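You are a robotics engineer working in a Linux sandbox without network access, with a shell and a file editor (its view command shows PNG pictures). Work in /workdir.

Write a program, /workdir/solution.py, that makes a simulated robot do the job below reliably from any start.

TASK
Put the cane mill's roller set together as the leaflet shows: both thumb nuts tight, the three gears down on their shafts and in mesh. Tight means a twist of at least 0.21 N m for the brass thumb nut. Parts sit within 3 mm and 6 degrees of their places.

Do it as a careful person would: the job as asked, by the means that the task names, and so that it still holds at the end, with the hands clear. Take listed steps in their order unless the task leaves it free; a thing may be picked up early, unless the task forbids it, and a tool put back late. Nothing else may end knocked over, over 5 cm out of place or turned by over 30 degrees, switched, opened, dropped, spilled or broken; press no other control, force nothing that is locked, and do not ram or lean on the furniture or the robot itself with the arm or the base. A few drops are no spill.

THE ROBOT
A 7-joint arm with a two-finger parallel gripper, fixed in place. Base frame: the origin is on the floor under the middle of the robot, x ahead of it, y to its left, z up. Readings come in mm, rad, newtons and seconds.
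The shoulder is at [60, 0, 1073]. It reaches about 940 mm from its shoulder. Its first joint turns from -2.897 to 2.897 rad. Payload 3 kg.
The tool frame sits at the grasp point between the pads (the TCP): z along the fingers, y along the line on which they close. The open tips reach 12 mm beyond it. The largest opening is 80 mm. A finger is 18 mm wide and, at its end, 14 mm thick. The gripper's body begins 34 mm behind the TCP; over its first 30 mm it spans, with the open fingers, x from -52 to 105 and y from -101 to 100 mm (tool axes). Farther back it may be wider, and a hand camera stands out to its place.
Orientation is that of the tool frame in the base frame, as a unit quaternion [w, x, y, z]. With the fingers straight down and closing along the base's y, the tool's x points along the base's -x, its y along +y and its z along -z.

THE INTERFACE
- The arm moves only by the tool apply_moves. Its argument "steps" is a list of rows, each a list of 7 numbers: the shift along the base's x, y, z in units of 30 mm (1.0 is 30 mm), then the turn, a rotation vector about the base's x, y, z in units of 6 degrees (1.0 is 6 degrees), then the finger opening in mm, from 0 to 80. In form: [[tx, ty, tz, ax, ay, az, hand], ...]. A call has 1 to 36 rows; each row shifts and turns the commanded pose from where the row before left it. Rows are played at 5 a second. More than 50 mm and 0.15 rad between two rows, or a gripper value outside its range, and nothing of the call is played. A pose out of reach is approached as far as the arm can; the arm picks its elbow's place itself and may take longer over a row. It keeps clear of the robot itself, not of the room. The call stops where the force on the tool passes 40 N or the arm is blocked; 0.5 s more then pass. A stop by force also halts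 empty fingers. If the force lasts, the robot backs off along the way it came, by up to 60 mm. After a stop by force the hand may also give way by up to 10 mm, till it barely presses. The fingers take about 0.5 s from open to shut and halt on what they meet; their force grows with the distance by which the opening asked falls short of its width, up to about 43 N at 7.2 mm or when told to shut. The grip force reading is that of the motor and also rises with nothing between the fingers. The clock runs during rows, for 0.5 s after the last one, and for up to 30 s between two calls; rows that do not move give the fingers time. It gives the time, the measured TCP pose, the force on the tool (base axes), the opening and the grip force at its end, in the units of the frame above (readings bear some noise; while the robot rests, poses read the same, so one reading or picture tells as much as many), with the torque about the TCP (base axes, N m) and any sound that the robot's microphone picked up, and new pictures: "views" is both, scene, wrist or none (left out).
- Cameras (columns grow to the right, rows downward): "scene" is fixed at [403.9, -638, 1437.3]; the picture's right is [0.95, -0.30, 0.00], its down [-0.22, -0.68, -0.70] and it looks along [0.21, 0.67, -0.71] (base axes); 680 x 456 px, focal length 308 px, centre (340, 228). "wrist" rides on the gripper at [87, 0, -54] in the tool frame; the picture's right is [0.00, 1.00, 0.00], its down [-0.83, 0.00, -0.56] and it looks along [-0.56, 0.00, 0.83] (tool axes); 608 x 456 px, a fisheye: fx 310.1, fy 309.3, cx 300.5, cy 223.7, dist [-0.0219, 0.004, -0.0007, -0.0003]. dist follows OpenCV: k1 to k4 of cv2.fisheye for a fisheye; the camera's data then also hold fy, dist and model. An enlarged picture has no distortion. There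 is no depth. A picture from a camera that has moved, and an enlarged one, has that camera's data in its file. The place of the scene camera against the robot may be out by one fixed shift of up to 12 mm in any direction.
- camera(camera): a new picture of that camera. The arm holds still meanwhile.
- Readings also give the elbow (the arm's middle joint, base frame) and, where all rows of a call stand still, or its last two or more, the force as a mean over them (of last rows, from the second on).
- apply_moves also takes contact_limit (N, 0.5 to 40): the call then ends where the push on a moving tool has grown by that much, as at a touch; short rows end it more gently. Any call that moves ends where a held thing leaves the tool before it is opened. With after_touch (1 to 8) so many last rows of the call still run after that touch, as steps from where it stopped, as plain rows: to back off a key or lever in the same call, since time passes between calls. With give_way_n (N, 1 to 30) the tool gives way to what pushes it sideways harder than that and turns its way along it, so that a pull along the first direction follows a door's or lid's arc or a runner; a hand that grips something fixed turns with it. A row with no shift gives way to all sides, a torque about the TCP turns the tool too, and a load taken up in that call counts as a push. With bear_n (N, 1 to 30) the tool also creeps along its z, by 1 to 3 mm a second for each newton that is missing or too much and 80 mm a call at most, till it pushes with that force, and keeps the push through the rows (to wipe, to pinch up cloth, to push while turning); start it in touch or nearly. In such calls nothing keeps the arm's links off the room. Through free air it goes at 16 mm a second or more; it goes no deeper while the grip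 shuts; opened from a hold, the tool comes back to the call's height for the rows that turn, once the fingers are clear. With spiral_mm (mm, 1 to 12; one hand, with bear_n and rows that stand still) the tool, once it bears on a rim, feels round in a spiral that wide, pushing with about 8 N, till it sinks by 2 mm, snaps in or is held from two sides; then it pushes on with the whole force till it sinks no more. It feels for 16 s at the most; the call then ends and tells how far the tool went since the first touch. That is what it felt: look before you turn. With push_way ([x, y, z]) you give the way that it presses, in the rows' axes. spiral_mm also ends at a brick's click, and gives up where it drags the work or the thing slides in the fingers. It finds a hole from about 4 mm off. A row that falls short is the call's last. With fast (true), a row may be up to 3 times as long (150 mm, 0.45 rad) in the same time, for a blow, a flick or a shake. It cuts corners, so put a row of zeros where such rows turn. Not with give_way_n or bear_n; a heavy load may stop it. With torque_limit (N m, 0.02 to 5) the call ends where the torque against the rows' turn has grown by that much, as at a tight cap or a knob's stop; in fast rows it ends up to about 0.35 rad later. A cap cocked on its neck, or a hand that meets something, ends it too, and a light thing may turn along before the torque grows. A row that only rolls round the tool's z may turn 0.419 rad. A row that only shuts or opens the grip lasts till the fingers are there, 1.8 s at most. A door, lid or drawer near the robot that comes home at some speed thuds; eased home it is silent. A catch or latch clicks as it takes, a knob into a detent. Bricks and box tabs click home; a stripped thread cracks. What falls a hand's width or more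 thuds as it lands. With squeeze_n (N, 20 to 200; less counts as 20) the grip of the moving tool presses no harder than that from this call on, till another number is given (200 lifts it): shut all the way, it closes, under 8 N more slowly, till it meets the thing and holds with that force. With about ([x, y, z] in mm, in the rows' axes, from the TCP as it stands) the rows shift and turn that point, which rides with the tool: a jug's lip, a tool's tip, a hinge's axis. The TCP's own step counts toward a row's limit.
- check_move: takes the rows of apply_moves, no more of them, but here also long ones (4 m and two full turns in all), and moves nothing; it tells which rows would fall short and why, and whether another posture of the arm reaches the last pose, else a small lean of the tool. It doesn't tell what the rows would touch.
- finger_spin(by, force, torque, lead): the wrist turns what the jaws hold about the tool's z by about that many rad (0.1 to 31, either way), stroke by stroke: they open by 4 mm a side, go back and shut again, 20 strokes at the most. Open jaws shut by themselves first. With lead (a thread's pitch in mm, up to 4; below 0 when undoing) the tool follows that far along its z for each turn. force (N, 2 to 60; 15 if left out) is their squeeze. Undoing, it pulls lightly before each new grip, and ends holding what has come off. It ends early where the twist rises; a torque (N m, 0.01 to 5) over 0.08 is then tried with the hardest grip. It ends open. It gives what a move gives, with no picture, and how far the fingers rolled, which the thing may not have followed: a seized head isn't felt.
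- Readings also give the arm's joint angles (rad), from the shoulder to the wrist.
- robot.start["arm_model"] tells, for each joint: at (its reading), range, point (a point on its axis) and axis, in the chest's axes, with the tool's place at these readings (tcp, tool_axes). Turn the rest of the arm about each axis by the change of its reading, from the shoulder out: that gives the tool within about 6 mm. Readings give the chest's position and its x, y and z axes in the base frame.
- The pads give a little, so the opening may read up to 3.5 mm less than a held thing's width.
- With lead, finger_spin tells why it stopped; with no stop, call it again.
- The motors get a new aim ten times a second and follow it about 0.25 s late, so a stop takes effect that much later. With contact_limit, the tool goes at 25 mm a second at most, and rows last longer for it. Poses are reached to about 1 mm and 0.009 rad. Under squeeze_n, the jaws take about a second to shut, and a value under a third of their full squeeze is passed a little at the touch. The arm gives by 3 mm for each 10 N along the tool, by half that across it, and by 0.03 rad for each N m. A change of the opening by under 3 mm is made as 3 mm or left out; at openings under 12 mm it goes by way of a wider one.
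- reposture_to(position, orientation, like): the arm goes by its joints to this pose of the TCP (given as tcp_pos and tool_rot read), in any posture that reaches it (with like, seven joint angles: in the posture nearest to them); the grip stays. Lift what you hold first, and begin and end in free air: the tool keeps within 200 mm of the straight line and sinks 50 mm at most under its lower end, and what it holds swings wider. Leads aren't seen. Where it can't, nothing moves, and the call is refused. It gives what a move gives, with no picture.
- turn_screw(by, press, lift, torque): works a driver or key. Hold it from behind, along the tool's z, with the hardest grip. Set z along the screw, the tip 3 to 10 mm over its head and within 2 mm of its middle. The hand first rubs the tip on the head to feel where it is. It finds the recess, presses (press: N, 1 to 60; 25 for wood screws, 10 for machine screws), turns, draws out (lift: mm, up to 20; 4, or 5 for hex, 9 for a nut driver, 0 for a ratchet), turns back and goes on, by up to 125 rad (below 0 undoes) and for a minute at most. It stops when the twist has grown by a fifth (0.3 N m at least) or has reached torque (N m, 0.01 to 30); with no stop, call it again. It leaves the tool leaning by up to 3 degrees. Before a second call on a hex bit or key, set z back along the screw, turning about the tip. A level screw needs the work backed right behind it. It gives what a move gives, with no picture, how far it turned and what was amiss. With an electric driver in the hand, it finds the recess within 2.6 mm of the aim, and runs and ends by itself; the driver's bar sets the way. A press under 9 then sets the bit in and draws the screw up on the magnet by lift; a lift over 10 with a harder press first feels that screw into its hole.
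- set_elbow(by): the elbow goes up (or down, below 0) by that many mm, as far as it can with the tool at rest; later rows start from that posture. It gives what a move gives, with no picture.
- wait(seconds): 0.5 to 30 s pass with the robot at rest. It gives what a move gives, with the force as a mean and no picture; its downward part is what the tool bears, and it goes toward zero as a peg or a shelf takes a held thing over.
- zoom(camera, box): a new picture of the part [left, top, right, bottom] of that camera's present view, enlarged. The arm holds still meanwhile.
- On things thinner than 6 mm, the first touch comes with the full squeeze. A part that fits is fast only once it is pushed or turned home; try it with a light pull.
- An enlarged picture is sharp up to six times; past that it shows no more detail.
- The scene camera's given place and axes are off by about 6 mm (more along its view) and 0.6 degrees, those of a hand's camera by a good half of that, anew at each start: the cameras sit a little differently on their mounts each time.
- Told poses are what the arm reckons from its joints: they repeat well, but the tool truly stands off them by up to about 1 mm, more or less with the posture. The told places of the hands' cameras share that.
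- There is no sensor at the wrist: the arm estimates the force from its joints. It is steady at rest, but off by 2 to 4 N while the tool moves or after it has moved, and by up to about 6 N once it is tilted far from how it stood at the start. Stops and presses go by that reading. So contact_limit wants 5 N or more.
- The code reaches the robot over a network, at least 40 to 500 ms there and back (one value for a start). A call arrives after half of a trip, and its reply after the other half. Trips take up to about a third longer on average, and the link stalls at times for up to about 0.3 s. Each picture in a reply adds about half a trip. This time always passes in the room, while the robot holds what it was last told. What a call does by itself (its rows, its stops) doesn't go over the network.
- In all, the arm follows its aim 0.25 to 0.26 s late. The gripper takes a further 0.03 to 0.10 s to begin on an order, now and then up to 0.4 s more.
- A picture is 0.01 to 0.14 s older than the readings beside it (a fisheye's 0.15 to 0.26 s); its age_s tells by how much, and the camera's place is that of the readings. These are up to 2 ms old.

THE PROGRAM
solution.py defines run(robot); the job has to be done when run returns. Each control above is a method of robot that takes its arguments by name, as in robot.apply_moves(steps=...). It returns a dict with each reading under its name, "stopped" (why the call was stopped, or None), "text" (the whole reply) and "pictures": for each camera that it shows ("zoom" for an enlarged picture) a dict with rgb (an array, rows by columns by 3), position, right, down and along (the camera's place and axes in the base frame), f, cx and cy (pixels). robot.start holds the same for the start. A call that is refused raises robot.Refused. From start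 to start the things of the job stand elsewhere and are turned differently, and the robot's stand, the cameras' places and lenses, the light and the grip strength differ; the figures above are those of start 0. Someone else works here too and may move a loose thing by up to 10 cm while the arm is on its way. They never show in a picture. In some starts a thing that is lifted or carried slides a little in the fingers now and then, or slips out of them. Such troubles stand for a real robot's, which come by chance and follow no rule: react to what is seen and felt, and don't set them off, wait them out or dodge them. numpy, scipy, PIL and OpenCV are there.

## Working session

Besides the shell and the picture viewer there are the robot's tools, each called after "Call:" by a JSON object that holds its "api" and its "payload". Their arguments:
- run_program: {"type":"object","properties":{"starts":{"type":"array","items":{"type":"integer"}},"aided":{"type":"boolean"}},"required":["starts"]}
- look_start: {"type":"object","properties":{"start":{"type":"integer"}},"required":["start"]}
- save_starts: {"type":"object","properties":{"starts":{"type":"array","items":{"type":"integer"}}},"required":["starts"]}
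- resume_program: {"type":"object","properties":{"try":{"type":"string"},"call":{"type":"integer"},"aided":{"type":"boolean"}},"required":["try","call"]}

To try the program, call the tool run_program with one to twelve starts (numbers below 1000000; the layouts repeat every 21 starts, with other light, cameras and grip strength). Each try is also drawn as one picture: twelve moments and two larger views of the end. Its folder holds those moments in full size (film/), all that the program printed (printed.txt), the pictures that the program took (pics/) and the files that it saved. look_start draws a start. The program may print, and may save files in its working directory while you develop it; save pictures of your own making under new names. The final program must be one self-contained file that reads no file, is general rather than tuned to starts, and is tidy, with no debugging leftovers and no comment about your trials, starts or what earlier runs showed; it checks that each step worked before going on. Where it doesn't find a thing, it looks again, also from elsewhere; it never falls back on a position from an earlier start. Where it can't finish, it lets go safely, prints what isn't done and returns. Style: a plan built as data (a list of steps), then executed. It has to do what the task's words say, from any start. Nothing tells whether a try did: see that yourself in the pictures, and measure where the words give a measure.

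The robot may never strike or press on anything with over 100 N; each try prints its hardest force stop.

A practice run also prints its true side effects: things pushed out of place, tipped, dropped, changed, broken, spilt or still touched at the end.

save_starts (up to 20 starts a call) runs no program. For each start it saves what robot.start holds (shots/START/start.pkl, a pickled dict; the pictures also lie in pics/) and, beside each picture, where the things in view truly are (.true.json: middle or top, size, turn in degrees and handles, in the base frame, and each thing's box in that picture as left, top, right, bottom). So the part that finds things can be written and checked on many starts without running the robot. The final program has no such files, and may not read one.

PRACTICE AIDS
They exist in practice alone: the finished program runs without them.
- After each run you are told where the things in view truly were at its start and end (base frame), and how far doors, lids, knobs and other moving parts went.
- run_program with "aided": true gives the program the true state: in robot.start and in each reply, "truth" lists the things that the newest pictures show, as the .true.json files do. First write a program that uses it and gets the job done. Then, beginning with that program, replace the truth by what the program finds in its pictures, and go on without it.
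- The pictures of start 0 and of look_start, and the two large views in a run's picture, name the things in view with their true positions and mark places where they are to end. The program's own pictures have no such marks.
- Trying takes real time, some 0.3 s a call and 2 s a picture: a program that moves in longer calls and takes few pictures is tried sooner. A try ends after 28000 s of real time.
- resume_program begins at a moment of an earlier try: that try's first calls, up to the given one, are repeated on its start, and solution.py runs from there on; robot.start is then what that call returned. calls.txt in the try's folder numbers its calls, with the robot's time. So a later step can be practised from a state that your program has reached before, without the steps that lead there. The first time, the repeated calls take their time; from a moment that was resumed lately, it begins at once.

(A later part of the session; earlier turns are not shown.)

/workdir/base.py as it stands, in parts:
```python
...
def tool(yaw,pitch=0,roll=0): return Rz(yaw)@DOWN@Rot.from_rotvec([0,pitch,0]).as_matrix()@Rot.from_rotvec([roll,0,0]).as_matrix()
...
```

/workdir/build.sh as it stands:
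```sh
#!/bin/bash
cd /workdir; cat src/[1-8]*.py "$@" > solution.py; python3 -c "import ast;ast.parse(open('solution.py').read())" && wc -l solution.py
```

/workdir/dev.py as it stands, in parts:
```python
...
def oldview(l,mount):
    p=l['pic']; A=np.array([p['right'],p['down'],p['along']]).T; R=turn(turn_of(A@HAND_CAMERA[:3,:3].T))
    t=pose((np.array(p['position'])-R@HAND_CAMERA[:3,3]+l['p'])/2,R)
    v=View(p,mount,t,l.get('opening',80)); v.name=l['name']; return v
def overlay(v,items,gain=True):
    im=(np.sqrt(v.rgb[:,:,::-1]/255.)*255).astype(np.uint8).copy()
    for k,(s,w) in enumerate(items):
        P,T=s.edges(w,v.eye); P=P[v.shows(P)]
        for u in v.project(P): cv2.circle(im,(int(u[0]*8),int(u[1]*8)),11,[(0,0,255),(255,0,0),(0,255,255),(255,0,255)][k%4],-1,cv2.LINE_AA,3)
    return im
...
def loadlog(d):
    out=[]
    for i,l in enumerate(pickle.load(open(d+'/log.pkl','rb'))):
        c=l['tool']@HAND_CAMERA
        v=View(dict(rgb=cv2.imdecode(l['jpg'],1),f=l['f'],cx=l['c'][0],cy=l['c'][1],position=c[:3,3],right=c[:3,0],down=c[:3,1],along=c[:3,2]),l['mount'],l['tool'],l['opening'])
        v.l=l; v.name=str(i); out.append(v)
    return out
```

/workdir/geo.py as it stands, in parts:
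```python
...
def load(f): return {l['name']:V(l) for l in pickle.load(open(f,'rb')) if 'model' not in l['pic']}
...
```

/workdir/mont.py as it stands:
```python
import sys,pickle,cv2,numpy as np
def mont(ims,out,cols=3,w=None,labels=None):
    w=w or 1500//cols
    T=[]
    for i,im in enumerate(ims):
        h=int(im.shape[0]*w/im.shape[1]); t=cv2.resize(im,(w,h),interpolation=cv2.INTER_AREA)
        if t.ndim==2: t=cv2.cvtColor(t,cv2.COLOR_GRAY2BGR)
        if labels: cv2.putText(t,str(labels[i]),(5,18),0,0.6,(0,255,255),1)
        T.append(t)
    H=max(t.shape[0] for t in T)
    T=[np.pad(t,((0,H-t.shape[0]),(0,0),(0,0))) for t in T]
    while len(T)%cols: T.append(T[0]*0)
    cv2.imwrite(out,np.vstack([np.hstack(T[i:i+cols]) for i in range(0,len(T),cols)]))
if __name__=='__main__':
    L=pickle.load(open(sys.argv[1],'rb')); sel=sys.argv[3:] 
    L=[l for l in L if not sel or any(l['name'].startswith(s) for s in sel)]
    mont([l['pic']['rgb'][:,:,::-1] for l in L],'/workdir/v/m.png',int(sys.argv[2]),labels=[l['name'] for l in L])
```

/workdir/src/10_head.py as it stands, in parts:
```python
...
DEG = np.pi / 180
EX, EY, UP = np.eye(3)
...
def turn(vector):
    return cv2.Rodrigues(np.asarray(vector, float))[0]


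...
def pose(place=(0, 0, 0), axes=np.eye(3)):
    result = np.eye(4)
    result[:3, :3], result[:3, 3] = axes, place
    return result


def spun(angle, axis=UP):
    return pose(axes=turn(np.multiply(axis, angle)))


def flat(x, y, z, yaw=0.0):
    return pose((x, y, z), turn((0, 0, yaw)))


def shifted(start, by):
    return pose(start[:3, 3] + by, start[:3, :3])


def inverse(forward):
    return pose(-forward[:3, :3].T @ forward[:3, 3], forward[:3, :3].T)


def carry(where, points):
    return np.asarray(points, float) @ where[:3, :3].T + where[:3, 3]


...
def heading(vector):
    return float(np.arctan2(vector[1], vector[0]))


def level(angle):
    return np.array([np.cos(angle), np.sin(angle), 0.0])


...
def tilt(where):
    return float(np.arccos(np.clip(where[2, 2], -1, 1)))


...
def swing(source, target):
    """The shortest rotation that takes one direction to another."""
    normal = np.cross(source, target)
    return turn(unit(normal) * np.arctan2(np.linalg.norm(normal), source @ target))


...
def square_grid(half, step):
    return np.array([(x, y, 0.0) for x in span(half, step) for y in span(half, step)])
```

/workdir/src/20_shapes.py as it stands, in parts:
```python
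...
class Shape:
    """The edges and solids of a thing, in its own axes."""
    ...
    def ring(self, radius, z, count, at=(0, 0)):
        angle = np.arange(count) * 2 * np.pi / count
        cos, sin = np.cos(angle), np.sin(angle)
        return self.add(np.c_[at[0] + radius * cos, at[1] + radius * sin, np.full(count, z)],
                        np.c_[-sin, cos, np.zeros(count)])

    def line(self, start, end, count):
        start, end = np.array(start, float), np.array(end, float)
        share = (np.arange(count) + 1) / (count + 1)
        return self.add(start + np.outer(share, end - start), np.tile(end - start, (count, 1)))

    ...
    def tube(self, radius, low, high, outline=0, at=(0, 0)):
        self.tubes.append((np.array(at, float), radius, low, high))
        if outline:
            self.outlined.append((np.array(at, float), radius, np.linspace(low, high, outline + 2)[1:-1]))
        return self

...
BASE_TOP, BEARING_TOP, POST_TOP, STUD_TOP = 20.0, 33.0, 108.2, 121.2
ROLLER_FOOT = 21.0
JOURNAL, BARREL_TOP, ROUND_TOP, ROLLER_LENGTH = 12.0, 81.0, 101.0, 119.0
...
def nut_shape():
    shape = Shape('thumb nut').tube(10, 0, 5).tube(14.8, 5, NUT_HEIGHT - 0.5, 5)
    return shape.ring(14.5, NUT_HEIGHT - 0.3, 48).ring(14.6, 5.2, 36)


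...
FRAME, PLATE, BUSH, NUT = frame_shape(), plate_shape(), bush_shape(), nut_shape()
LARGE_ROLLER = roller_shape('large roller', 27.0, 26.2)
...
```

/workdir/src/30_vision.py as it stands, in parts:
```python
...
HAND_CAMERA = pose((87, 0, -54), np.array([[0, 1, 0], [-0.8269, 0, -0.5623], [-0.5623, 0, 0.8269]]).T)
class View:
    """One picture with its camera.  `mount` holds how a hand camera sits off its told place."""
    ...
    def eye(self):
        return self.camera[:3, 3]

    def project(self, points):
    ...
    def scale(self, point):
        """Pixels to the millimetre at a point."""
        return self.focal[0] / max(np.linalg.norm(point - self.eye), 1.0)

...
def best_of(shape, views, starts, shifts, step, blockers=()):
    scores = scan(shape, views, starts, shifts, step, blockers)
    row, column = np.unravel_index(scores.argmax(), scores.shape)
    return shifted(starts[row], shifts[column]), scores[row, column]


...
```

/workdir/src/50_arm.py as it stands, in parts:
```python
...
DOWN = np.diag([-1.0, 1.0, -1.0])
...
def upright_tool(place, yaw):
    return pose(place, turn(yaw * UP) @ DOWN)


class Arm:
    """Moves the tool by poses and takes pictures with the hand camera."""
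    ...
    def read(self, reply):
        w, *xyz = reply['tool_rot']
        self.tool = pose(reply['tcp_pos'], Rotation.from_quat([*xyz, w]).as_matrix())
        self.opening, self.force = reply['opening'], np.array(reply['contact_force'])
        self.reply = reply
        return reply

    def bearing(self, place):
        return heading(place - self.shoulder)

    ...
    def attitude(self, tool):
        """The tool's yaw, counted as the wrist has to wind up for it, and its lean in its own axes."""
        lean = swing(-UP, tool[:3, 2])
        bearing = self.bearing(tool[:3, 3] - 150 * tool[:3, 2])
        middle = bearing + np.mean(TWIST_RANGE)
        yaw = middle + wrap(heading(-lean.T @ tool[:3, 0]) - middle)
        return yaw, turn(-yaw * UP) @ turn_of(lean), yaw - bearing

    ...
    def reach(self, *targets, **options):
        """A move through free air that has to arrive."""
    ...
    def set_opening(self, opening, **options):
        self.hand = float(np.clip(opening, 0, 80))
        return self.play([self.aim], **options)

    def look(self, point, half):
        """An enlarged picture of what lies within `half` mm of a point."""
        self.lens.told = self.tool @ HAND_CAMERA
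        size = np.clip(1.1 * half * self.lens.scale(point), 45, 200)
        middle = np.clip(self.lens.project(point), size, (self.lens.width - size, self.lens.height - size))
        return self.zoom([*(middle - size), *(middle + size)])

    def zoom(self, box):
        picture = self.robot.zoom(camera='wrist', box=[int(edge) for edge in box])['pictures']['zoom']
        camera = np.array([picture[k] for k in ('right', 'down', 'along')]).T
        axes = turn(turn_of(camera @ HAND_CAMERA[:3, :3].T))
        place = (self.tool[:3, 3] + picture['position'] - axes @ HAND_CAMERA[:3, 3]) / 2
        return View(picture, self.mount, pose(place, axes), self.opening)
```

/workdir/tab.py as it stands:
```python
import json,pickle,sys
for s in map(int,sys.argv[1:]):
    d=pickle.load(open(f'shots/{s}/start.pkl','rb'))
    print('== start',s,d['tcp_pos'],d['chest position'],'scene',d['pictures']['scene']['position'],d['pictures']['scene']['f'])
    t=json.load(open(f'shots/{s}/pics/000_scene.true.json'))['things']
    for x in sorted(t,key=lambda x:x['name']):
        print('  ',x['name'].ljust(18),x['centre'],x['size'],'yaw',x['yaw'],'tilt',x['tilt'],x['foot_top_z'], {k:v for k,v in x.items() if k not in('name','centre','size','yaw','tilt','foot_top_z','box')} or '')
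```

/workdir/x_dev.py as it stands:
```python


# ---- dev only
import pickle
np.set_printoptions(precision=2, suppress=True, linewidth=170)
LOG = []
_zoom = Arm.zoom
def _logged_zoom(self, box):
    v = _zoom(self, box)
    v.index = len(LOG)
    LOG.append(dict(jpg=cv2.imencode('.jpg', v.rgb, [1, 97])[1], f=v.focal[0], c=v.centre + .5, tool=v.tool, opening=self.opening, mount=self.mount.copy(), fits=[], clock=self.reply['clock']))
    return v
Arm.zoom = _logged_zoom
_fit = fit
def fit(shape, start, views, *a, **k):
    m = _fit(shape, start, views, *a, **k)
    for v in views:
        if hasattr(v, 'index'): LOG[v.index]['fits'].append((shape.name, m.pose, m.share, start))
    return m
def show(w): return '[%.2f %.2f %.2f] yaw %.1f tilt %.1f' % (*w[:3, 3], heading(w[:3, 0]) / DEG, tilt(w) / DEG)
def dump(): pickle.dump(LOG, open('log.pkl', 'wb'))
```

View /workdir/v/m.png

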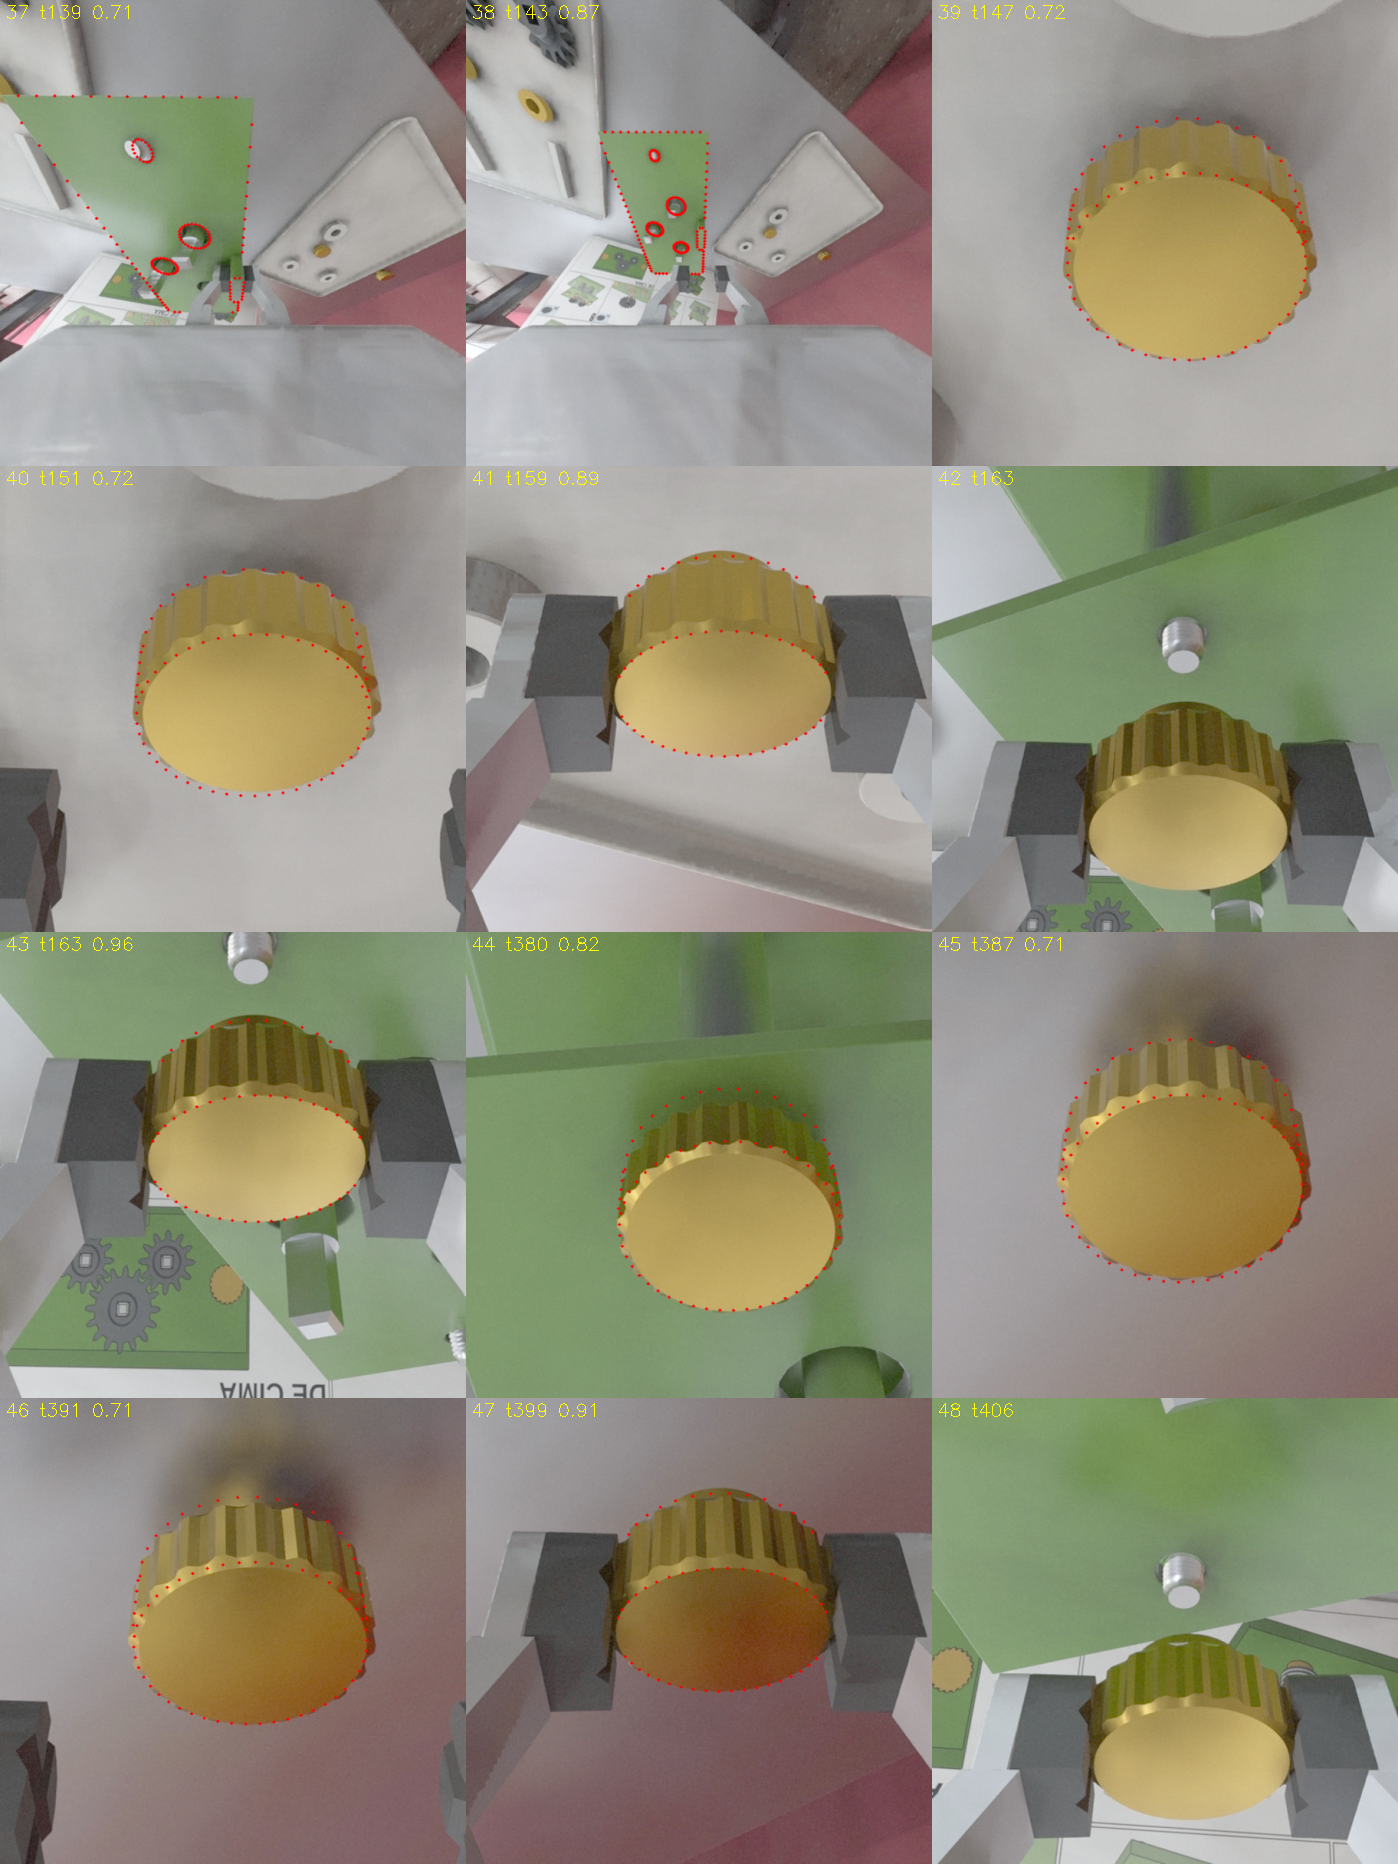

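```bash
cd /workdir && cat > t2.py <<'E'
from dev import *
V=loadlog('runs/010_start12')
for r in (13.5,13.7,13.9,14.1,14.3):
    s=Shape('n').ring(r,17.5,60).tube(10,0,5)
    out=[]
    for idx in ([39,40],[45,46],[41],[43],[44],[47],[49],[50]):
        vs=[V[i] for i in idx]; g=vs[-1].l['fits'][-1][3] if idx[0] in (44,50) else vs[-1].l['fits'][-1][1]
        if idx[0] in(44,50): g=shifted(vs[-1].l['fits'][-1][1],(1.5,1.5,0))
        m=fit(s,g,vs,(5,5,5,.002,.002,1),2)
        out.append('%s %.2f'%(m.pose[:3,3] if idx[0] in (39,45,44,50) else (inverse(vs[0].tool)@m.pose)[:3,3],m.share))
    print(r,*out)
E
python3 t2.py; ls runs/010_start12; tail -30 runs/010_start12/calls.txt | cut -c1-250
```

```text
13.5 [279.36 613.39 744.59] 0.57 [118.36 771.31 742.73] 0.97 [ 5.07 -0.13 13.69] 0.95 [ 4.92 -0.17 13.76] 1.00 [432.4  372.72 857.49] 0.98 [ 3.91 -0.19 14.81] 1.00 [ 3.89 -0.22 14.82] 0.97 [496.08 544.52 857.18] 0.97
13.7 [279.49 614.04 743.96] 0.62 [118.39 772.16 741.88] 0.93 [ 3.9  -0.08 14.42] 1.00 [ 3.73 -0.11 14.5 ] 0.98 [432.93 373.84 856.08] 0.97 [ 2.66 -0.14 15.59] 0.98 [ 2.69 -0.17 15.57] 0.97 [497.11 543.86 855.82] 0.98
13.9 [279.66 614.73 743.26] 0.87 [118.42 773.06 740.98] 0.94 [ 2.69 -0.03 15.17] 1.00 [ 2.56 -0.07 15.22] 0.98 [433.44 374.93 854.68] 0.98 [ 1.46 -0.11 16.33] 1.00 [ 1.49 -0.11 16.33] 0.96 [498.13 543.21 854.45] 0.97
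14.1 [279.89 615.47 742.51] 0.94 [118.46 773.93 740.09] 0.94 [ 1.51  0.04 15.91] 0.98 [ 1.38 -0.01 15.96] 0.98 [433.97 376.06 853.25] 0.98 [ 0.32 -0.03 17.05] 1.00 [ 0.29 -0.04 17.08] 0.96 [499.16 542.56 853.1 ] 0.97
14.3 [280.12 616.21 741.62] 0.93 [118.51 774.73 739.26] 0.89 [ 0.33  0.1  16.64] 1.00 [ 0.19  0.04 16.7 ] 0.98 [434.49 377.16 851.85] 0.97 [-0.89  0.01 17.81] 1.00 [-0.87  0.01 17.8 ] 0.96 [500.18 541.9  851.74] 0.97
calls.txt
film
film.png
log.pkl
pics
printed.txt
solution.py
118 303.5 s finger_spin
119 378.6 s finger_spin
120 379.8 s apply_moves
121 380.9 s apply_moves
122 381.4 s zoom
123 385.9 s apply_moves
124 387.1 s apply_moves
125 387.5 s zoom
126 389.0 s apply_moves
127 390.4 s apply_moves
128 391.5 s apply_moves
129 391.9 s zoom
130 394.1 s apply_moves
131 395.9 s apply_moves
132 397.4 s apply_moves
133 399.3 s wait
134 399.7 s zoom
135 403.9 s apply_moves
136 405.1 s apply_moves
137 406.2 s apply_moves
138 406.7 s zoom
139 407.4 s zoom
140 408.8 s apply_moves
141 409.9 s apply_moves
142 411.8 s apply_moves
143 474.1 s finger_spin
144 551.1 s finger_spin
145 552.2 s apply_moves
146 553.3 s apply_moves
147 553.7 s zoom
```

```bash
cd /workdir
cat > t3.py <<'E'
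from dev import *
ims=[];lab=[]
for s in map(int,sys.argv[2:]):
    d='runs/%s_start%d'%('008' if s<10 else '009',s)
    L=pickle.load(open(d+'/log.pkl','rb'))
    for l in L:
        if l['name'] in sys.argv[1].split(','): ims.append(l['pic']['rgb'][:,:,::-1]); lab.append('%d %s'%(s,l['name']))
mont(ims,'v/m.png',4,380,lab)
print([l['name'] for l in L], L[0].keys())
E
python3 t3.py z18,z-18 0 1 3 4 9 13 14 15 16 17
```

```text
['z-36', 'z-18', 'z0', 'f0', 'z18', 'z36', 's'] dict_keys(['name', 'pic', 'p', 'R', 'q', 'truth'])
```

View /workdir/v/m.png

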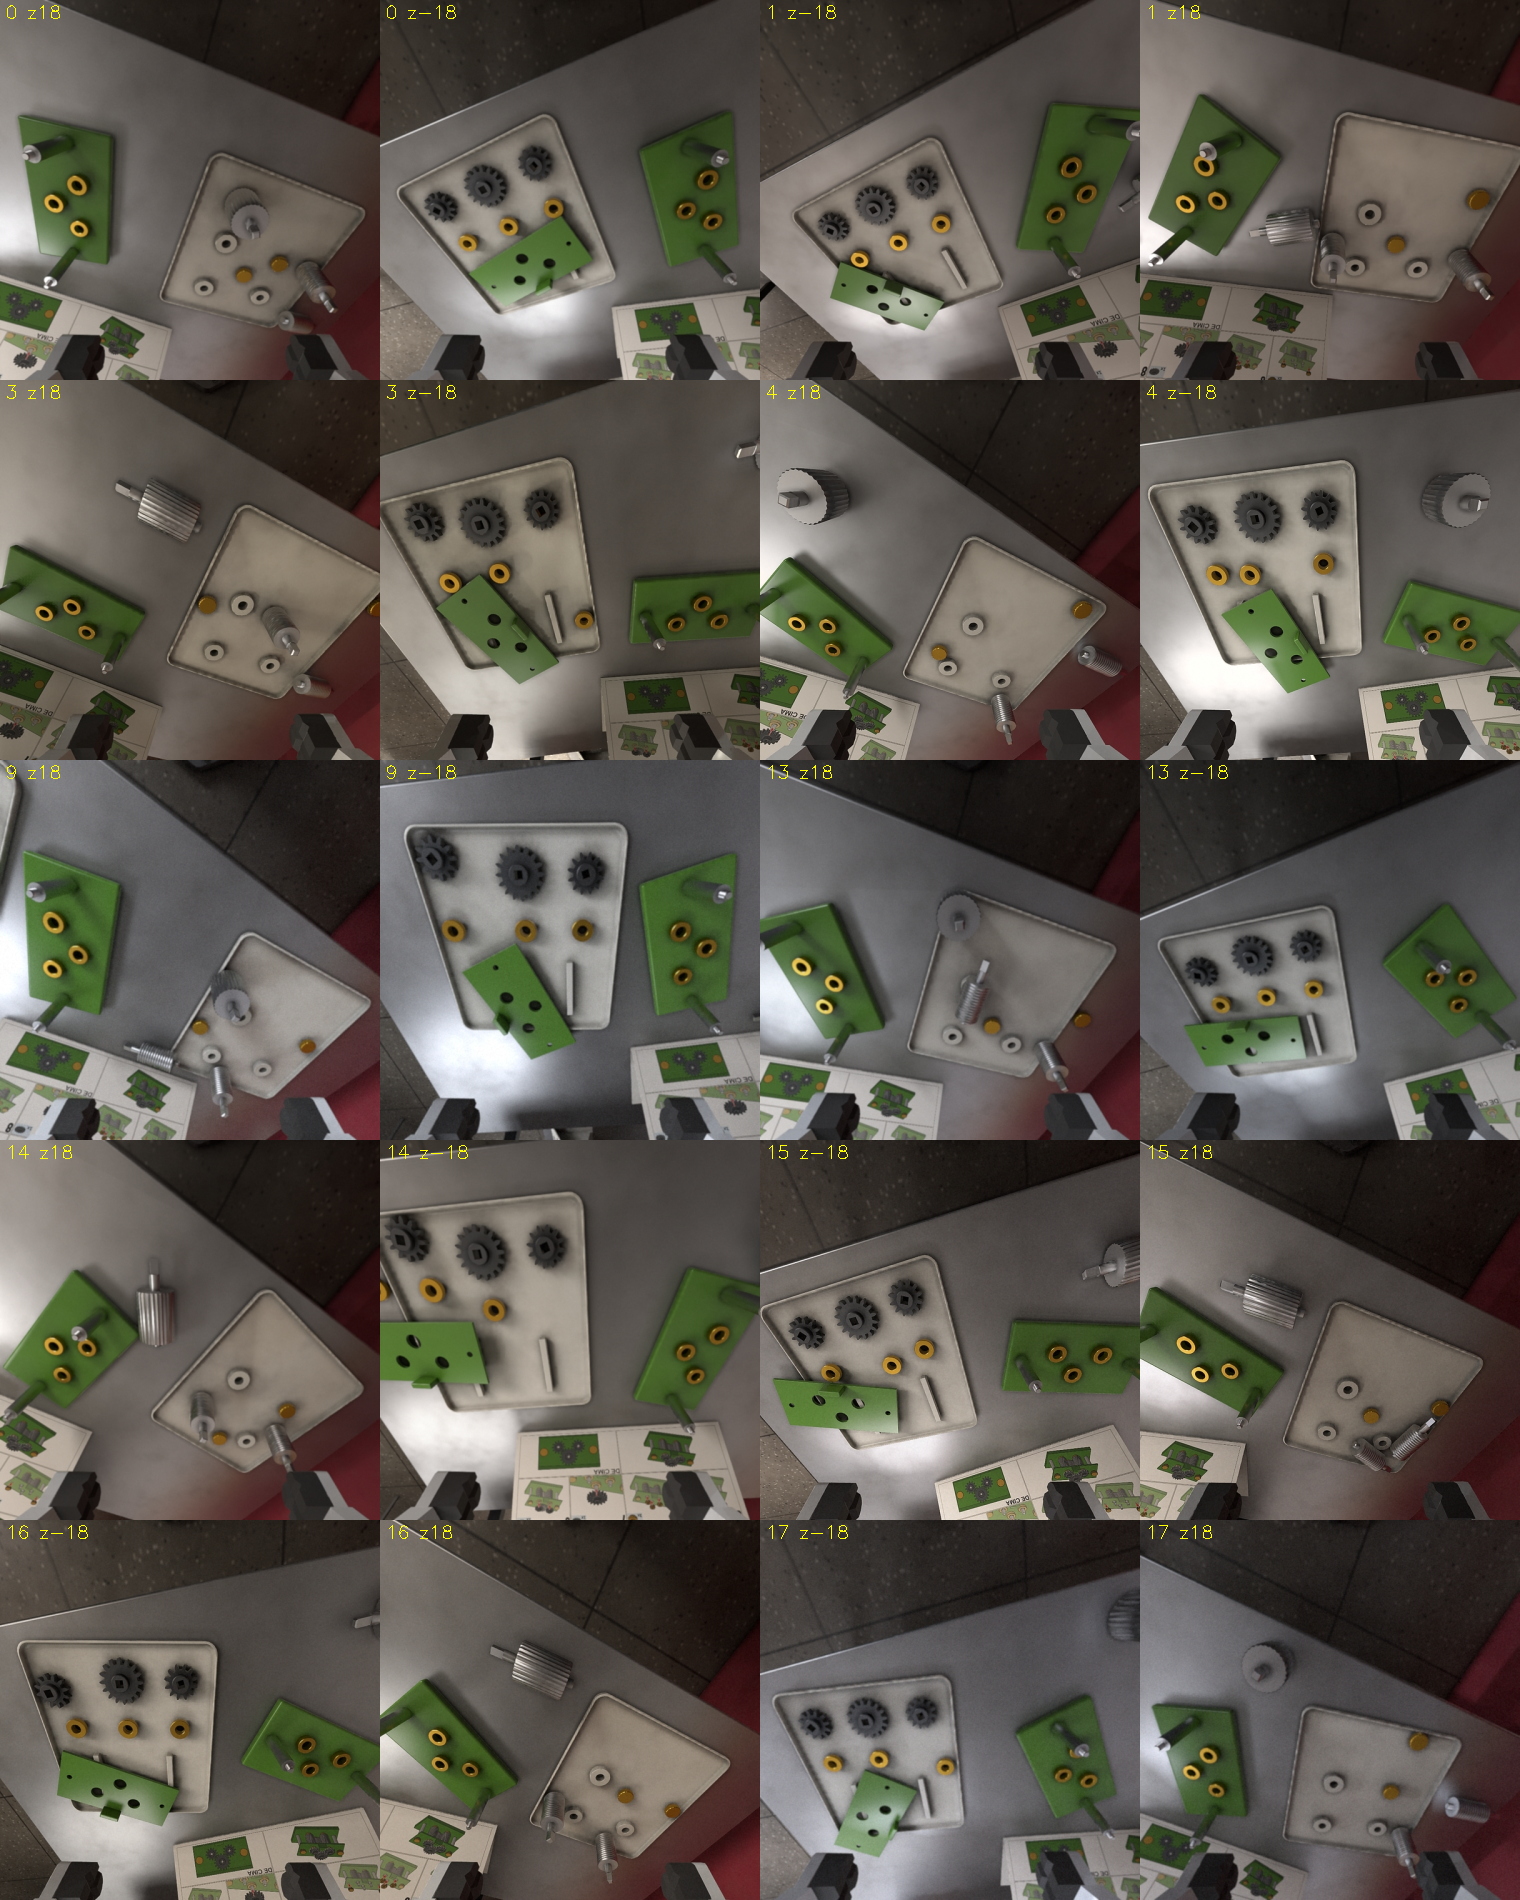

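```bash
cd /workdir && sed -i 's/ROLLER_FOOT = 21.0/ROLLER_FOOT = 22.3/; s/shape.ring(14.5, NUT_HEIGHT - 0.3, 48).ring(14.6, 5.2, 36)/shape.ring(14.0, NUT_HEIGHT, 56).ring(14.6, 5.2, 24)/' src/20_shapes.py && python3 -c "
import pickle
d=pickle.load(open('shots/16/start.pkl','rb')); print(d['arm_model']); print(d.keys())
" && python3 tab.py 16 | grep -i "roller\|frame\|start" && cat > x2.py <<'E'
def go(robot):
    arm=Arm(robot); T=robot.start['truth']; S=[]
    def st(tag,r=None): print('   ',tag,arm.tool[:3,3],'F',arm.force,'M',arm.reply['moment'],'op',arm.opening,arm.reply['finger_force'],r or '',arm.reply.get('sound',''))
    sv=View(robot.start['pictures']['scene'])
    def scene(p,half):
        u=sv.project(p); s=half*sv.scale(p)
        pic=robot.zoom(camera='scene',box=[int(max(0,u[0]-s)),int(max(0,u[1]-s)),int(min(679,u[0]+s)),int(min(455,u[1]+s))])['pictures']['zoom']; S.append((pic,arm.tool,arm.opening)); pickle.dump(S,open('scene.pkl','wb'))
    t=[t for t in T if t['name']=='cane mill frame'][0]; F=flat(*t['centre'][:2],740,t['yaw']*DEG); c=carry(F,(0,0,50)); az=arm.bearing(c); views=[]
    for yaw,pitch,d,off in[(0,20,300,0),(-80,0,260,40),(40,15,330,60),(100,0,260,-30)]:
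        R=turn((az+yaw*DEG)*UP)@DOWN@turn(EY*pitch*DEG); cam=R@HAND_CAMERA[:3,:3]
        arm.reach(pose(c-cam[:,2]*d+cam[:,0]*off-R@HAND_CAMERA[:3,3],R)); views+=[arm.look(c,115)]
    m=fit(FRAME,F,views,reach=6,mount=arm.mount); m=fit(FRAME,m.pose,views,reach=1,mount=arm.mount); print('frame',show(m.pose),m.share,arm.mount[:3],arm.mount[3:]/DEG)
    # hand pictures: tool z across the scene camera's line of sight
    p=arm.shoulder+level(az)*480+UP*30; 
    for k in range(4):
        yaw=heading(p-sv.eye)+k*np.pi/2; arm.reach(upright_tool(p,yaw)); scene(p+UP*90,170)
    g=np.array([t for t in T if t['name']=='large mill roller'][0]['centre']); b=arm.bearing(g)
    arm.reach(upright_tool(g+UP*170+level(b)*20,b)); v=arm.look(g,90)
    sh=LARGE_ROLLER; lie=lambda a: pose(g,turn(UP*a)@turn(EY*np.pi/2))@pose((0,0,-59.5))
    w,s=best_of(sh,[v],[lie(a) for a in np.arange(0,360,5)*DEG],square_grid(8,2),2); m=fit(sh,w,[v],(5,5,1,.02,.02,.2),3); print(show(m.pose),s,m.share); w=m.pose
    ax=w[:3,2]
    def inhand(H):
        v=arm.look(carry(arm.tool@H,(0,0,60)),75); h=carry(H,(0,0,93))
        st_=[v.tool@pose(h)@spun(a,EY)@pose(-h)@H for a in np.arange(-100,101,2)*DEG]
        w,s=best_of(sh,[v],st_,square_grid(4,2),2); m=fit(sh,w,[v],(3,1,3,.03,.1,.03),3,axes=v.tool[:3,:3]); H2=inverse(v.tool)@m.pose
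        print('   inhand grasp pt',carry(H2,(0,0,93)),'axis',H2[:3,2],'tilt',tilt(m.pose)/DEG,round(s,2),round(m.share,2)); return H2
    P=carry(w,(0,0,93))+UP*3; t=upright_tool(P,heading(ax)+np.pi)   # camera over the shaft's end
    print('twist',arm.attitude(t)[2]/DEG)
    arm.reach(shifted(t,UP*60),opening=30); st('down',arm.go(t,contact_limit=8)); st('shut',arm.set_opening(0,squeeze_n=200)); H=inverse(arm.tool)@w
    for k in range(2):
        arm.reach(shifted(arm.aim,UP*15),stride=8); st('lift'); H=inhand(H)
    arm.reach(shifted(arm.aim,UP*90),stride=10); st('lift'); H=inhand(H); arm.read(robot.wait(seconds=5)); H=inhand(H); scene(arm.tool[:3,3],150)
    st('soft',arm.set_opening(0,squeeze_n=20)); arm.read(robot.wait(seconds=2)); st('w'); H=inhand(H);  arm.read(robot.wait(seconds=10)); H=inhand(H); scene(arm.tool[:3,3],150)
    st('hard',arm.set_opening(0,squeeze_n=200))
    cur=arm.tool@H; R=swing(cur[:3,2],UP); t=pose(arm.aim[:3,3],R@arm.aim[:3,:3]); print('tool tilt',np.arccos(-t[2,2])/DEG)
    if -t[2,2]>.6:
        arm.reach(t); H=inhand(H); cur=arm.tool@H; arm.reach(pose(arm.aim[:3,3],swing(cur[:3,2],UP)@arm.aim[:3,:3])); H=inhand(H)
        st('set',arm.go(shifted(arm.aim,UP*(736-(arm.tool@H)[2,3])),contact_limit=6)); H=inhand(H); st('open',arm.set_opening(30)); arm.reach(arm.aim@pose((0,0,-50))); scene(arm.tool[:3,3],150)
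E
./build.sh x_dev.py x2.py
```

```text
{'at': [-0.84352, -0.04817, -0.03368, 2.31047, -0.00244, 0.87947, -0.87633], 'range': [[-2.86234, 2.86234], [-1.72788, 1.72788], [-2.86234, 2.86234], [0.10472, 3.03687], [-2.86234, 2.86234], [-0.57596, 3.12414], [-3.64774, 2.07694]], 'point': [[60.0, 0.0, 0.0], [60.0, 0.0, 0.0], [49.9, 11.4, 315.6], [102.6, -52.0, 319.6], [325.5, -319.7, 138.3], [325.5, -319.7, 138.3], [381.9, -387.3, 31.2]], 'axis': [[0.0, 0.0, 1.0], [0.747, 0.6648, 0.0], [-0.032, 0.0359, 0.9988], [0.769, 0.6393, 0.0016], [0.4932, -0.5916, -0.6377], [0.768, 0.6405, -0.0002], [-0.0003, 0.0, -1.0]], 'slides': [False, False, False, False, False, False, False], 'tcp': [381.8, -387.3, -68.8], 'tool_axes': [[-1.0, -0.0007, 0.0003], [-0.0007, 1.0, 0.0], [-0.0003, 0.0, -1.0]]}
dict_keys(['stopped', 'text', 'clock', 'tcp_pos', 'tool_rot', 'contact_force', 'moment', 'opening', 'finger_force', 'joint angles', 'elbow', 'chest position', 'chest axes', 'pictures', 'arm_model'])
== start 16 [381.8, -387.4, 1004.2] [0.2, 0.0, 1072.9] scene [ 228.4  487.9 1279.9] 297.7
   cane mill frame    [617.0, -411.0, 800.0] [220.0, 122.0, 121.0] yaw -167.0 tilt 0 [740.0, 861.0] 
   large mill roller  [533.0, -215.0, 767.0] [54.0, 54.0, 119.0] yaw -42.0 tilt 90 [736.0, 798.0] 
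   small mill roller  [912.0, -210.0, 803.0] [42.0, 42.0, 119.0] yaw -4.0 tilt 0 [744.0, 863.0] 
   small mill roller  [770.0, -276.0, 803.0] [42.0, 42.0, 119.0] yaw 19.0 tilt 0 [744.0, 863.0] 
644 solution.py
```

Call:
{"api": "run_program", "payload": {"starts": [16], "aided": true}}

```text
start 16: the program crashed; ended at 0 s after 0 calls; force stops 0; side effects: none; picture: runs/011_start16/film.png
truly, at the start (base frame, mm): cane mill frame middle [617.0, -411.0, 800.0], turned -167.0 degrees; large mill roller middle [533.0, -215.0, 767.0], turned -42.0 degrees; brass bush middle [399.0, -508.0, 751.0], turned -54.0 degrees; large gear middle [288.0, -499.0, 755.0], turned -144.0 degrees; small mill roller middle [912.0, -210.0, 803.0], turned -4.0 degrees; brass bush middle [330.0, -557.0, 751.0], turned -54.0 degrees; small gear middle [360.0, -448.0, 755.0], turned -127.0 degrees; small mill roller middle [770.0, -276.0, 803.0], turned 19.0 degrees; brass bush middle [261.0, -607.0, 751.0], turned -54.0 degrees; small gear middle [209.0, -573.0, 755.0], turned 46.0 degrees; bearing plate middle [373.0, -683.0, 771.0], turned 13.0 degrees; brass thumb nut middle [805.0, -140.0, 753.0], turned -169.0 degrees; brass thumb nut middle [874.0, -56.0, 753.0], turned 60.0 degrees; gear tray middle [347.0, -582.0, 748.0], turned -144.0 degrees
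truly, at the end (base frame, mm): cane mill frame middle [617.0, -411.0, 800.0], turned -167.0 degrees; large mill roller middle [533.0, -215.0, 767.0], turned -42.0 degrees; brass bush middle [399.0, -508.0, 751.0], turned -54.0 degrees; large gear middle [288.0, -499.0, 755.0], turned -144.0 degrees; small mill roller middle [912.0, -210.0, 803.0], turned -4.0 degrees; brass bush middle [330.0, -557.0, 751.0], turned -54.0 degrees; small gear middle [360.0, -448.0, 755.0], turned -127.0 degrees; small mill roller middle [770.0, -276.0, 803.0], turned 19.0 degrees; brass bush middle [261.0, -607.0, 751.0], turned -54.0 degrees; small gear middle [209.0, -573.0, 755.0], turned 46.0 degrees; bearing plate middle [373.0, -683.0, 771.0], turned 13.0 degrees; brass thumb nut middle [805.0, -140.0, 753.0], turned -169.0 degrees; brass thumb nut middle [874.0, -56.0, 753.0], turned 60.0 degrees; gear tray middle [347.0, -582.0, 748.0], turned -144.0 degrees
Traceback (most recent call last):
KeyError: 'run'
```

```bash
cd /workdir && cat >> x_dev.py <<'E'
def run(robot):
    try: go(robot)
    finally: dump()
E
./build.sh x_dev.py x2.py
```

```text
647 solution.py
```

Call:
{"api": "run_program", "payload": {"starts": [16], "aided": true}}

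```text
start 16: the program ran to its end; ended at 102 s after 54 calls; force stops 0; side effects: none; picture: runs/012_start16/film.png
truly, at the start (base frame, mm): cane mill frame middle [617.0, -411.0, 800.0], turned -167.0 degrees; large mill roller middle [533.0, -215.0, 767.0], turned -42.0 degrees; brass bush middle [399.0, -508.0, 751.0], turned -54.0 degrees; large gear middle [288.0, -499.0, 755.0], turned -144.0 degrees; small mill roller middle [912.0, -210.0, 803.0], turned -4.0 degrees; brass bush middle [330.0, -557.0, 751.0], turned -54.0 degrees; small gear middle [360.0, -448.0, 755.0], turned -127.0 degrees; small mill roller middle [770.0, -276.0, 803.0], turned 19.0 degrees; brass bush middle [261.0, -607.0, 751.0], turned -54.0 degrees; small gear middle [209.0, -573.0, 755.0], turned 46.0 degrees; bearing plate middle [373.0, -683.0, 771.0], turned 13.0 degrees; brass thumb nut middle [805.0, -140.0, 753.0], turned -169.0 degrees; brass thumb nut middle [874.0, -56.0, 753.0], turned 60.0 degrees; gear tray middle [347.0, -582.0, 748.0], turned -144.0 degrees
truly, at the end (base frame, mm): cane mill frame middle [617.0, -411.0, 800.0], turned -167.0 degrees; large mill roller middle [510.0, -242.0, 799.0], turned 38.0 degrees; brass bush middle [399.0, -508.0, 751.0], turned -54.0 degrees; large gear middle [288.0, -499.0, 755.0], turned -144.0 degrees; small mill roller middle [912.0, -210.0, 803.0], turned -4.0 degrees; brass bush middle [330.0, -557.0, 751.0], turned -54.0 degrees; small gear middle [360.0, -448.0, 755.0], turned -127.0 degrees; small mill roller middle [770.0, -276.0, 803.0], turned 19.0 degrees; brass bush middle [261.0, -607.0, 751.0], turned -54.0 degrees; small gear middle [209.0, -573.0, 755.0], turned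 46.0 degrees; bearing plate middle [373.0, -683.0, 771.0], turned 13.0 degrees; brass thumb nut middle [805.0, -140.0, 753.0], turned -169.0 degrees; brass thumb nut middle [874.0, -56.0, 753.0], turned 60.0 degrees; roller tray middle [803.0, -148.0, 748.0], turned -135.0 degrees; gear tray middle [347.0, -582.0, 748.0], turned -144.0 degrees
frame [615.50 -410.12 740.34] yaw -166.6 tilt 0.1 0.890057361376673 [-1.16 -4.38 -0.76] [-0.27 -0.03 -0.45]
[570.99 -170.67 766.87] yaw -169.8 tilt 89.8 0.39257479594604233 0.64375
twist 77.06819770024512
    down [ 510.3 -241.3  770. ] F [-1.   0.4  2.8] M [-0.15, -0.02, 0.23] op 30.4 0.0  
    shut [ 510.2 -241.2  770. ] F [-1.   0.6  2.7] M [-0.2, 0.0, 0.18] op 13.4 32.0  
    lift [ 510.2 -240.1  786. ] F [-0.3 -1.  -5.9] M [-0.11, 0.15, 0.18] op 13.4 32.2  
   inhand grasp pt [-1.46 -0.86  3.13] axis [ 0.99 -0.   -0.16] tilt 80.9531126759659 0.38 0.66
    lift [ 509.8 -240.6  801.2] F [ 0.7  0.  -5.8] M [-0.18, 0.24, 0.22] op 13.6 32.6  
   inhand grasp pt [-2.25 -0.85  3.86] axis [ 0.97 -0.   -0.23] tilt 77.24014941712954 0.54 0.75
    lift [ 509.6 -241.7  890.6] F [-0.1  1.3 -5.9] M [-0.24, 0.2, 0.19] op 13.6 31.7  
   inhand grasp pt [-3.08 -0.9   4.55] axis [ 0.97 -0.   -0.24] tilt 75.92221523556111 0.53 0.6
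   inhand grasp pt [-2.55 -0.92  4.34] axis [ 0.94 -0.   -0.33] tilt 70.62165685522677 0.57 0.71
    soft [ 509.7 -241.4  890.3] F [-0.2  0.5 -5.4] M [-0.09, 0.13, 0.17] op 13.7 19.6  
    w [ 509.5 -241.4  890.6] F [-0.6  0.9 -6. ] M [-0.13, 0.08, 0.19] op 13.7 19.0  
   inhand grasp pt [-2.79  0.18  3.86] axis [ 0.46  0.   -0.89] tilt 27.06193468559091 0.6 0.65
   inhand grasp pt [-1.03 -0.33  3.05] axis [ 0.46 -0.   -0.89] tilt 27.09939293604498 0.6 0.8
    hard [ 509.5 -241.4  890.1] F [-0.2  0.8 -5.5] M [-0.1, 0.12, 0.17] op 13.6 32.2  
tool tilt 26.79421665087129
   inhand grasp pt [-1.18 -0.36  3.09] axis [ 0.46 -0.   -0.89] tilt 0.5614443979000637 0.56 0.76
   inhand grasp pt [-1.1  -0.37  3.07] axis [ 0.46 -0.   -0.89] tilt 0.17319009494818013 0.55 0.73
    set [ 510.5 -242.2  838.3] F [-0.8  0.5 -3.9] M [0.03, -0.15, 0.14] op 13.6 32.2 stopped in row 2: the force on the tool changed by as much as was asked; the commanded pose now lies on the row's line, as far along as the tool got 
   inhand grasp pt [-1.23 -0.24  3.09] axis [ 0.46  0.   -0.89] tilt 0.14696070138876674 0.5 0.77
    open [ 509.9 -241.5  838.4] F [-0.8  1.   1.1] M [-0.06, -0.06, 0.18] op 29.6 0.2
```

```bash
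cd /workdir
cat > t4.py <<'E'
from dev import *
S=pickle.load(open('runs/012_start16/scene.pkl','rb')); ims=[]
for pic,tool,op in S[:4]+S[5:7]:
    v=View(pic); im=(np.sqrt(v.rgb[:,:,::-1]/255.)*255).astype(np.uint8).copy(); im=cv2.resize(im,None,fx=1.5,fy=1.5)
    u0=None
    for z in (0,-34,-64,-100,-150,-207):
        for ax,ext,col in((0,(-52,105),(0,0,255)),(1,(-101,101),(255,0,0))):
            a,b=[v.project(carry(tool,np.eye(3)[ax]*e+UP*z))*1.5 for e in ext]; cv2.line(im,tuple(map(int,a)),tuple(map(int,b)),col,1)
    ims.append(im)
mont(ims,'v/m.png',3,560)
E
python3 t4.py
```

```text
(no output)
```

View /workdir/v/m.png

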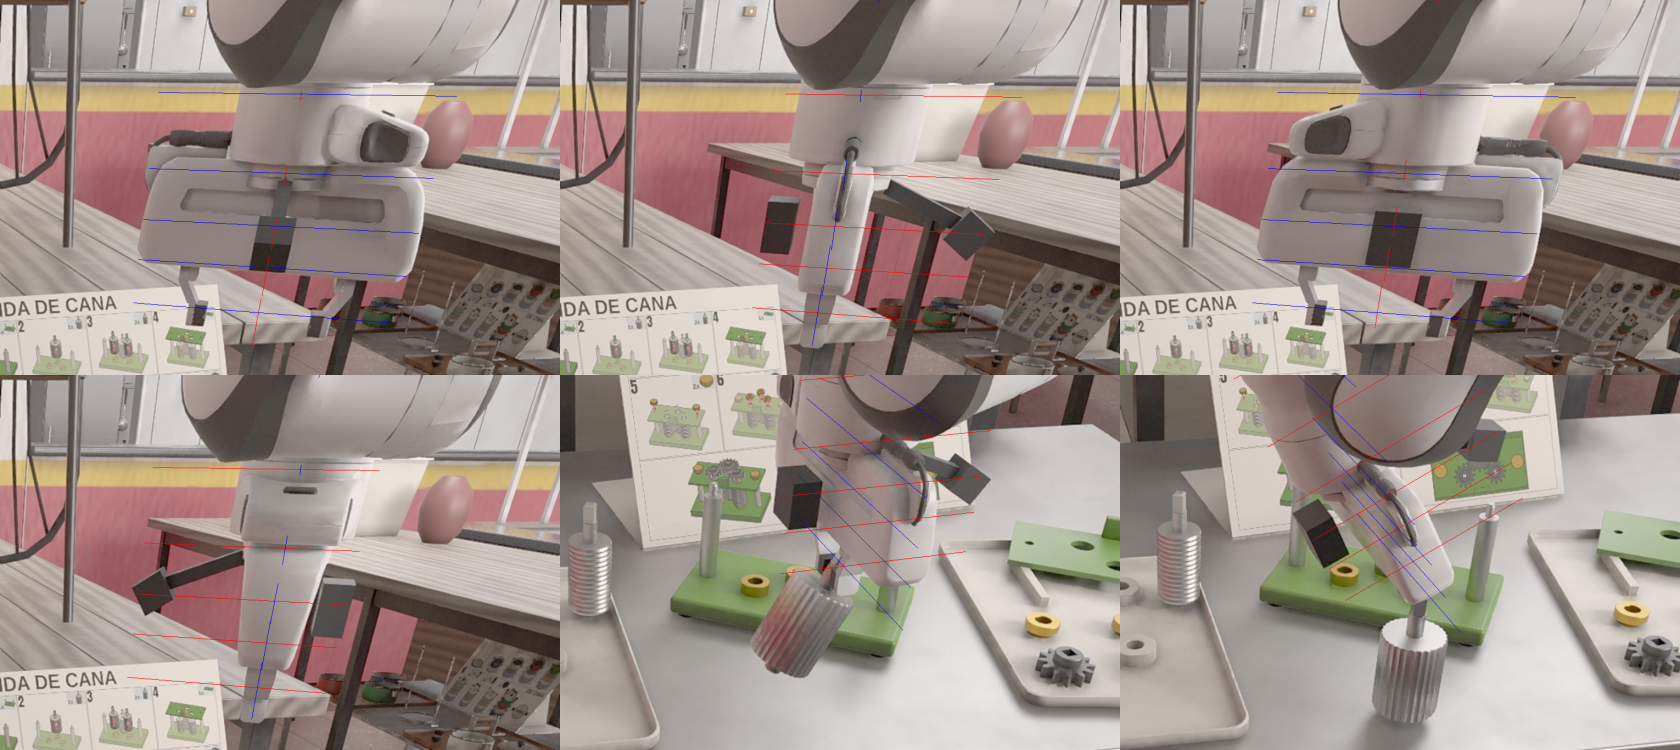

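```bash
cd /workdir
cat >> dev.py <<'E'
def oldsurvey(s):
    L=pickle.load(open('/workdir/runs/%s_start%d/log.pkl'%('008' if s<10 else '009',s),'rb'))
    T={}
    for l in L:
        for t in l['truth'] or []: T[(t['name'],tuple(np.round(np.array(t['centre'])/8)))]=t
    return [oldview(l,None) for l in L if l['name'][0]=='z'],list(T.values())
ALL=[s for s in range(20) if s!=12]
E
cat > t5.py <<'E'
from dev import *
ims=[]
for s in ALL:
    V,T=oldsurvey(s)
    l=[t for t in T if 'leaf' in t['name'] or 'sheet' in t['name']]; f=[t for t in T if 'frame' in t['name']][0]; tr=[t for t in T if 'tray' in t['name']]
    if s==0: print(set(t['name'] for t in T))
    t=l[0]; print(s,t['centre'],t['size'],t['yaw'],t['tilt'],'frame az %.0f'%(heading(np.array(f['centre'])-(60,0,0))/DEG),[(x['yaw'],x['size']) for x in tr])
    if s in (0,3,9,14,16,17):
        sh=Shape().line((-210,-96,0),(210,-96,0),30).line((-210,96,0),(210,96,0),30)
        for x in(-210,210): sh.line((x,-96,0),(x,0,265),20)
        ims.append(overlay(V[2],[(sh,flat(*t['centre'][:2],740,t['yaw']*DEG))]))
mont(ims,'v/m.png',3,500)
E
python3 t5.py
```

```text
{'bearing plate', 'brass thumb nut', 'large mill roller', 'small gear', 'brass bush', 'roller tray', 'cane mill frame', 'small mill roller', 'large gear', 'gear tray'}Traceback (most recent call last):
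  File "/workdir/t5.py", line 7, in <module>
    t=l[0]; print(s,t['centre'],t['size'],t['yaw'],t['tilt'],'frame az %.0f'%(heading(np.array(f['centre'])-(60,0,0))/DEG),[(x['yaw'],x['size']) for x in tr])
      ~^^^
IndexError: list index out of range
```

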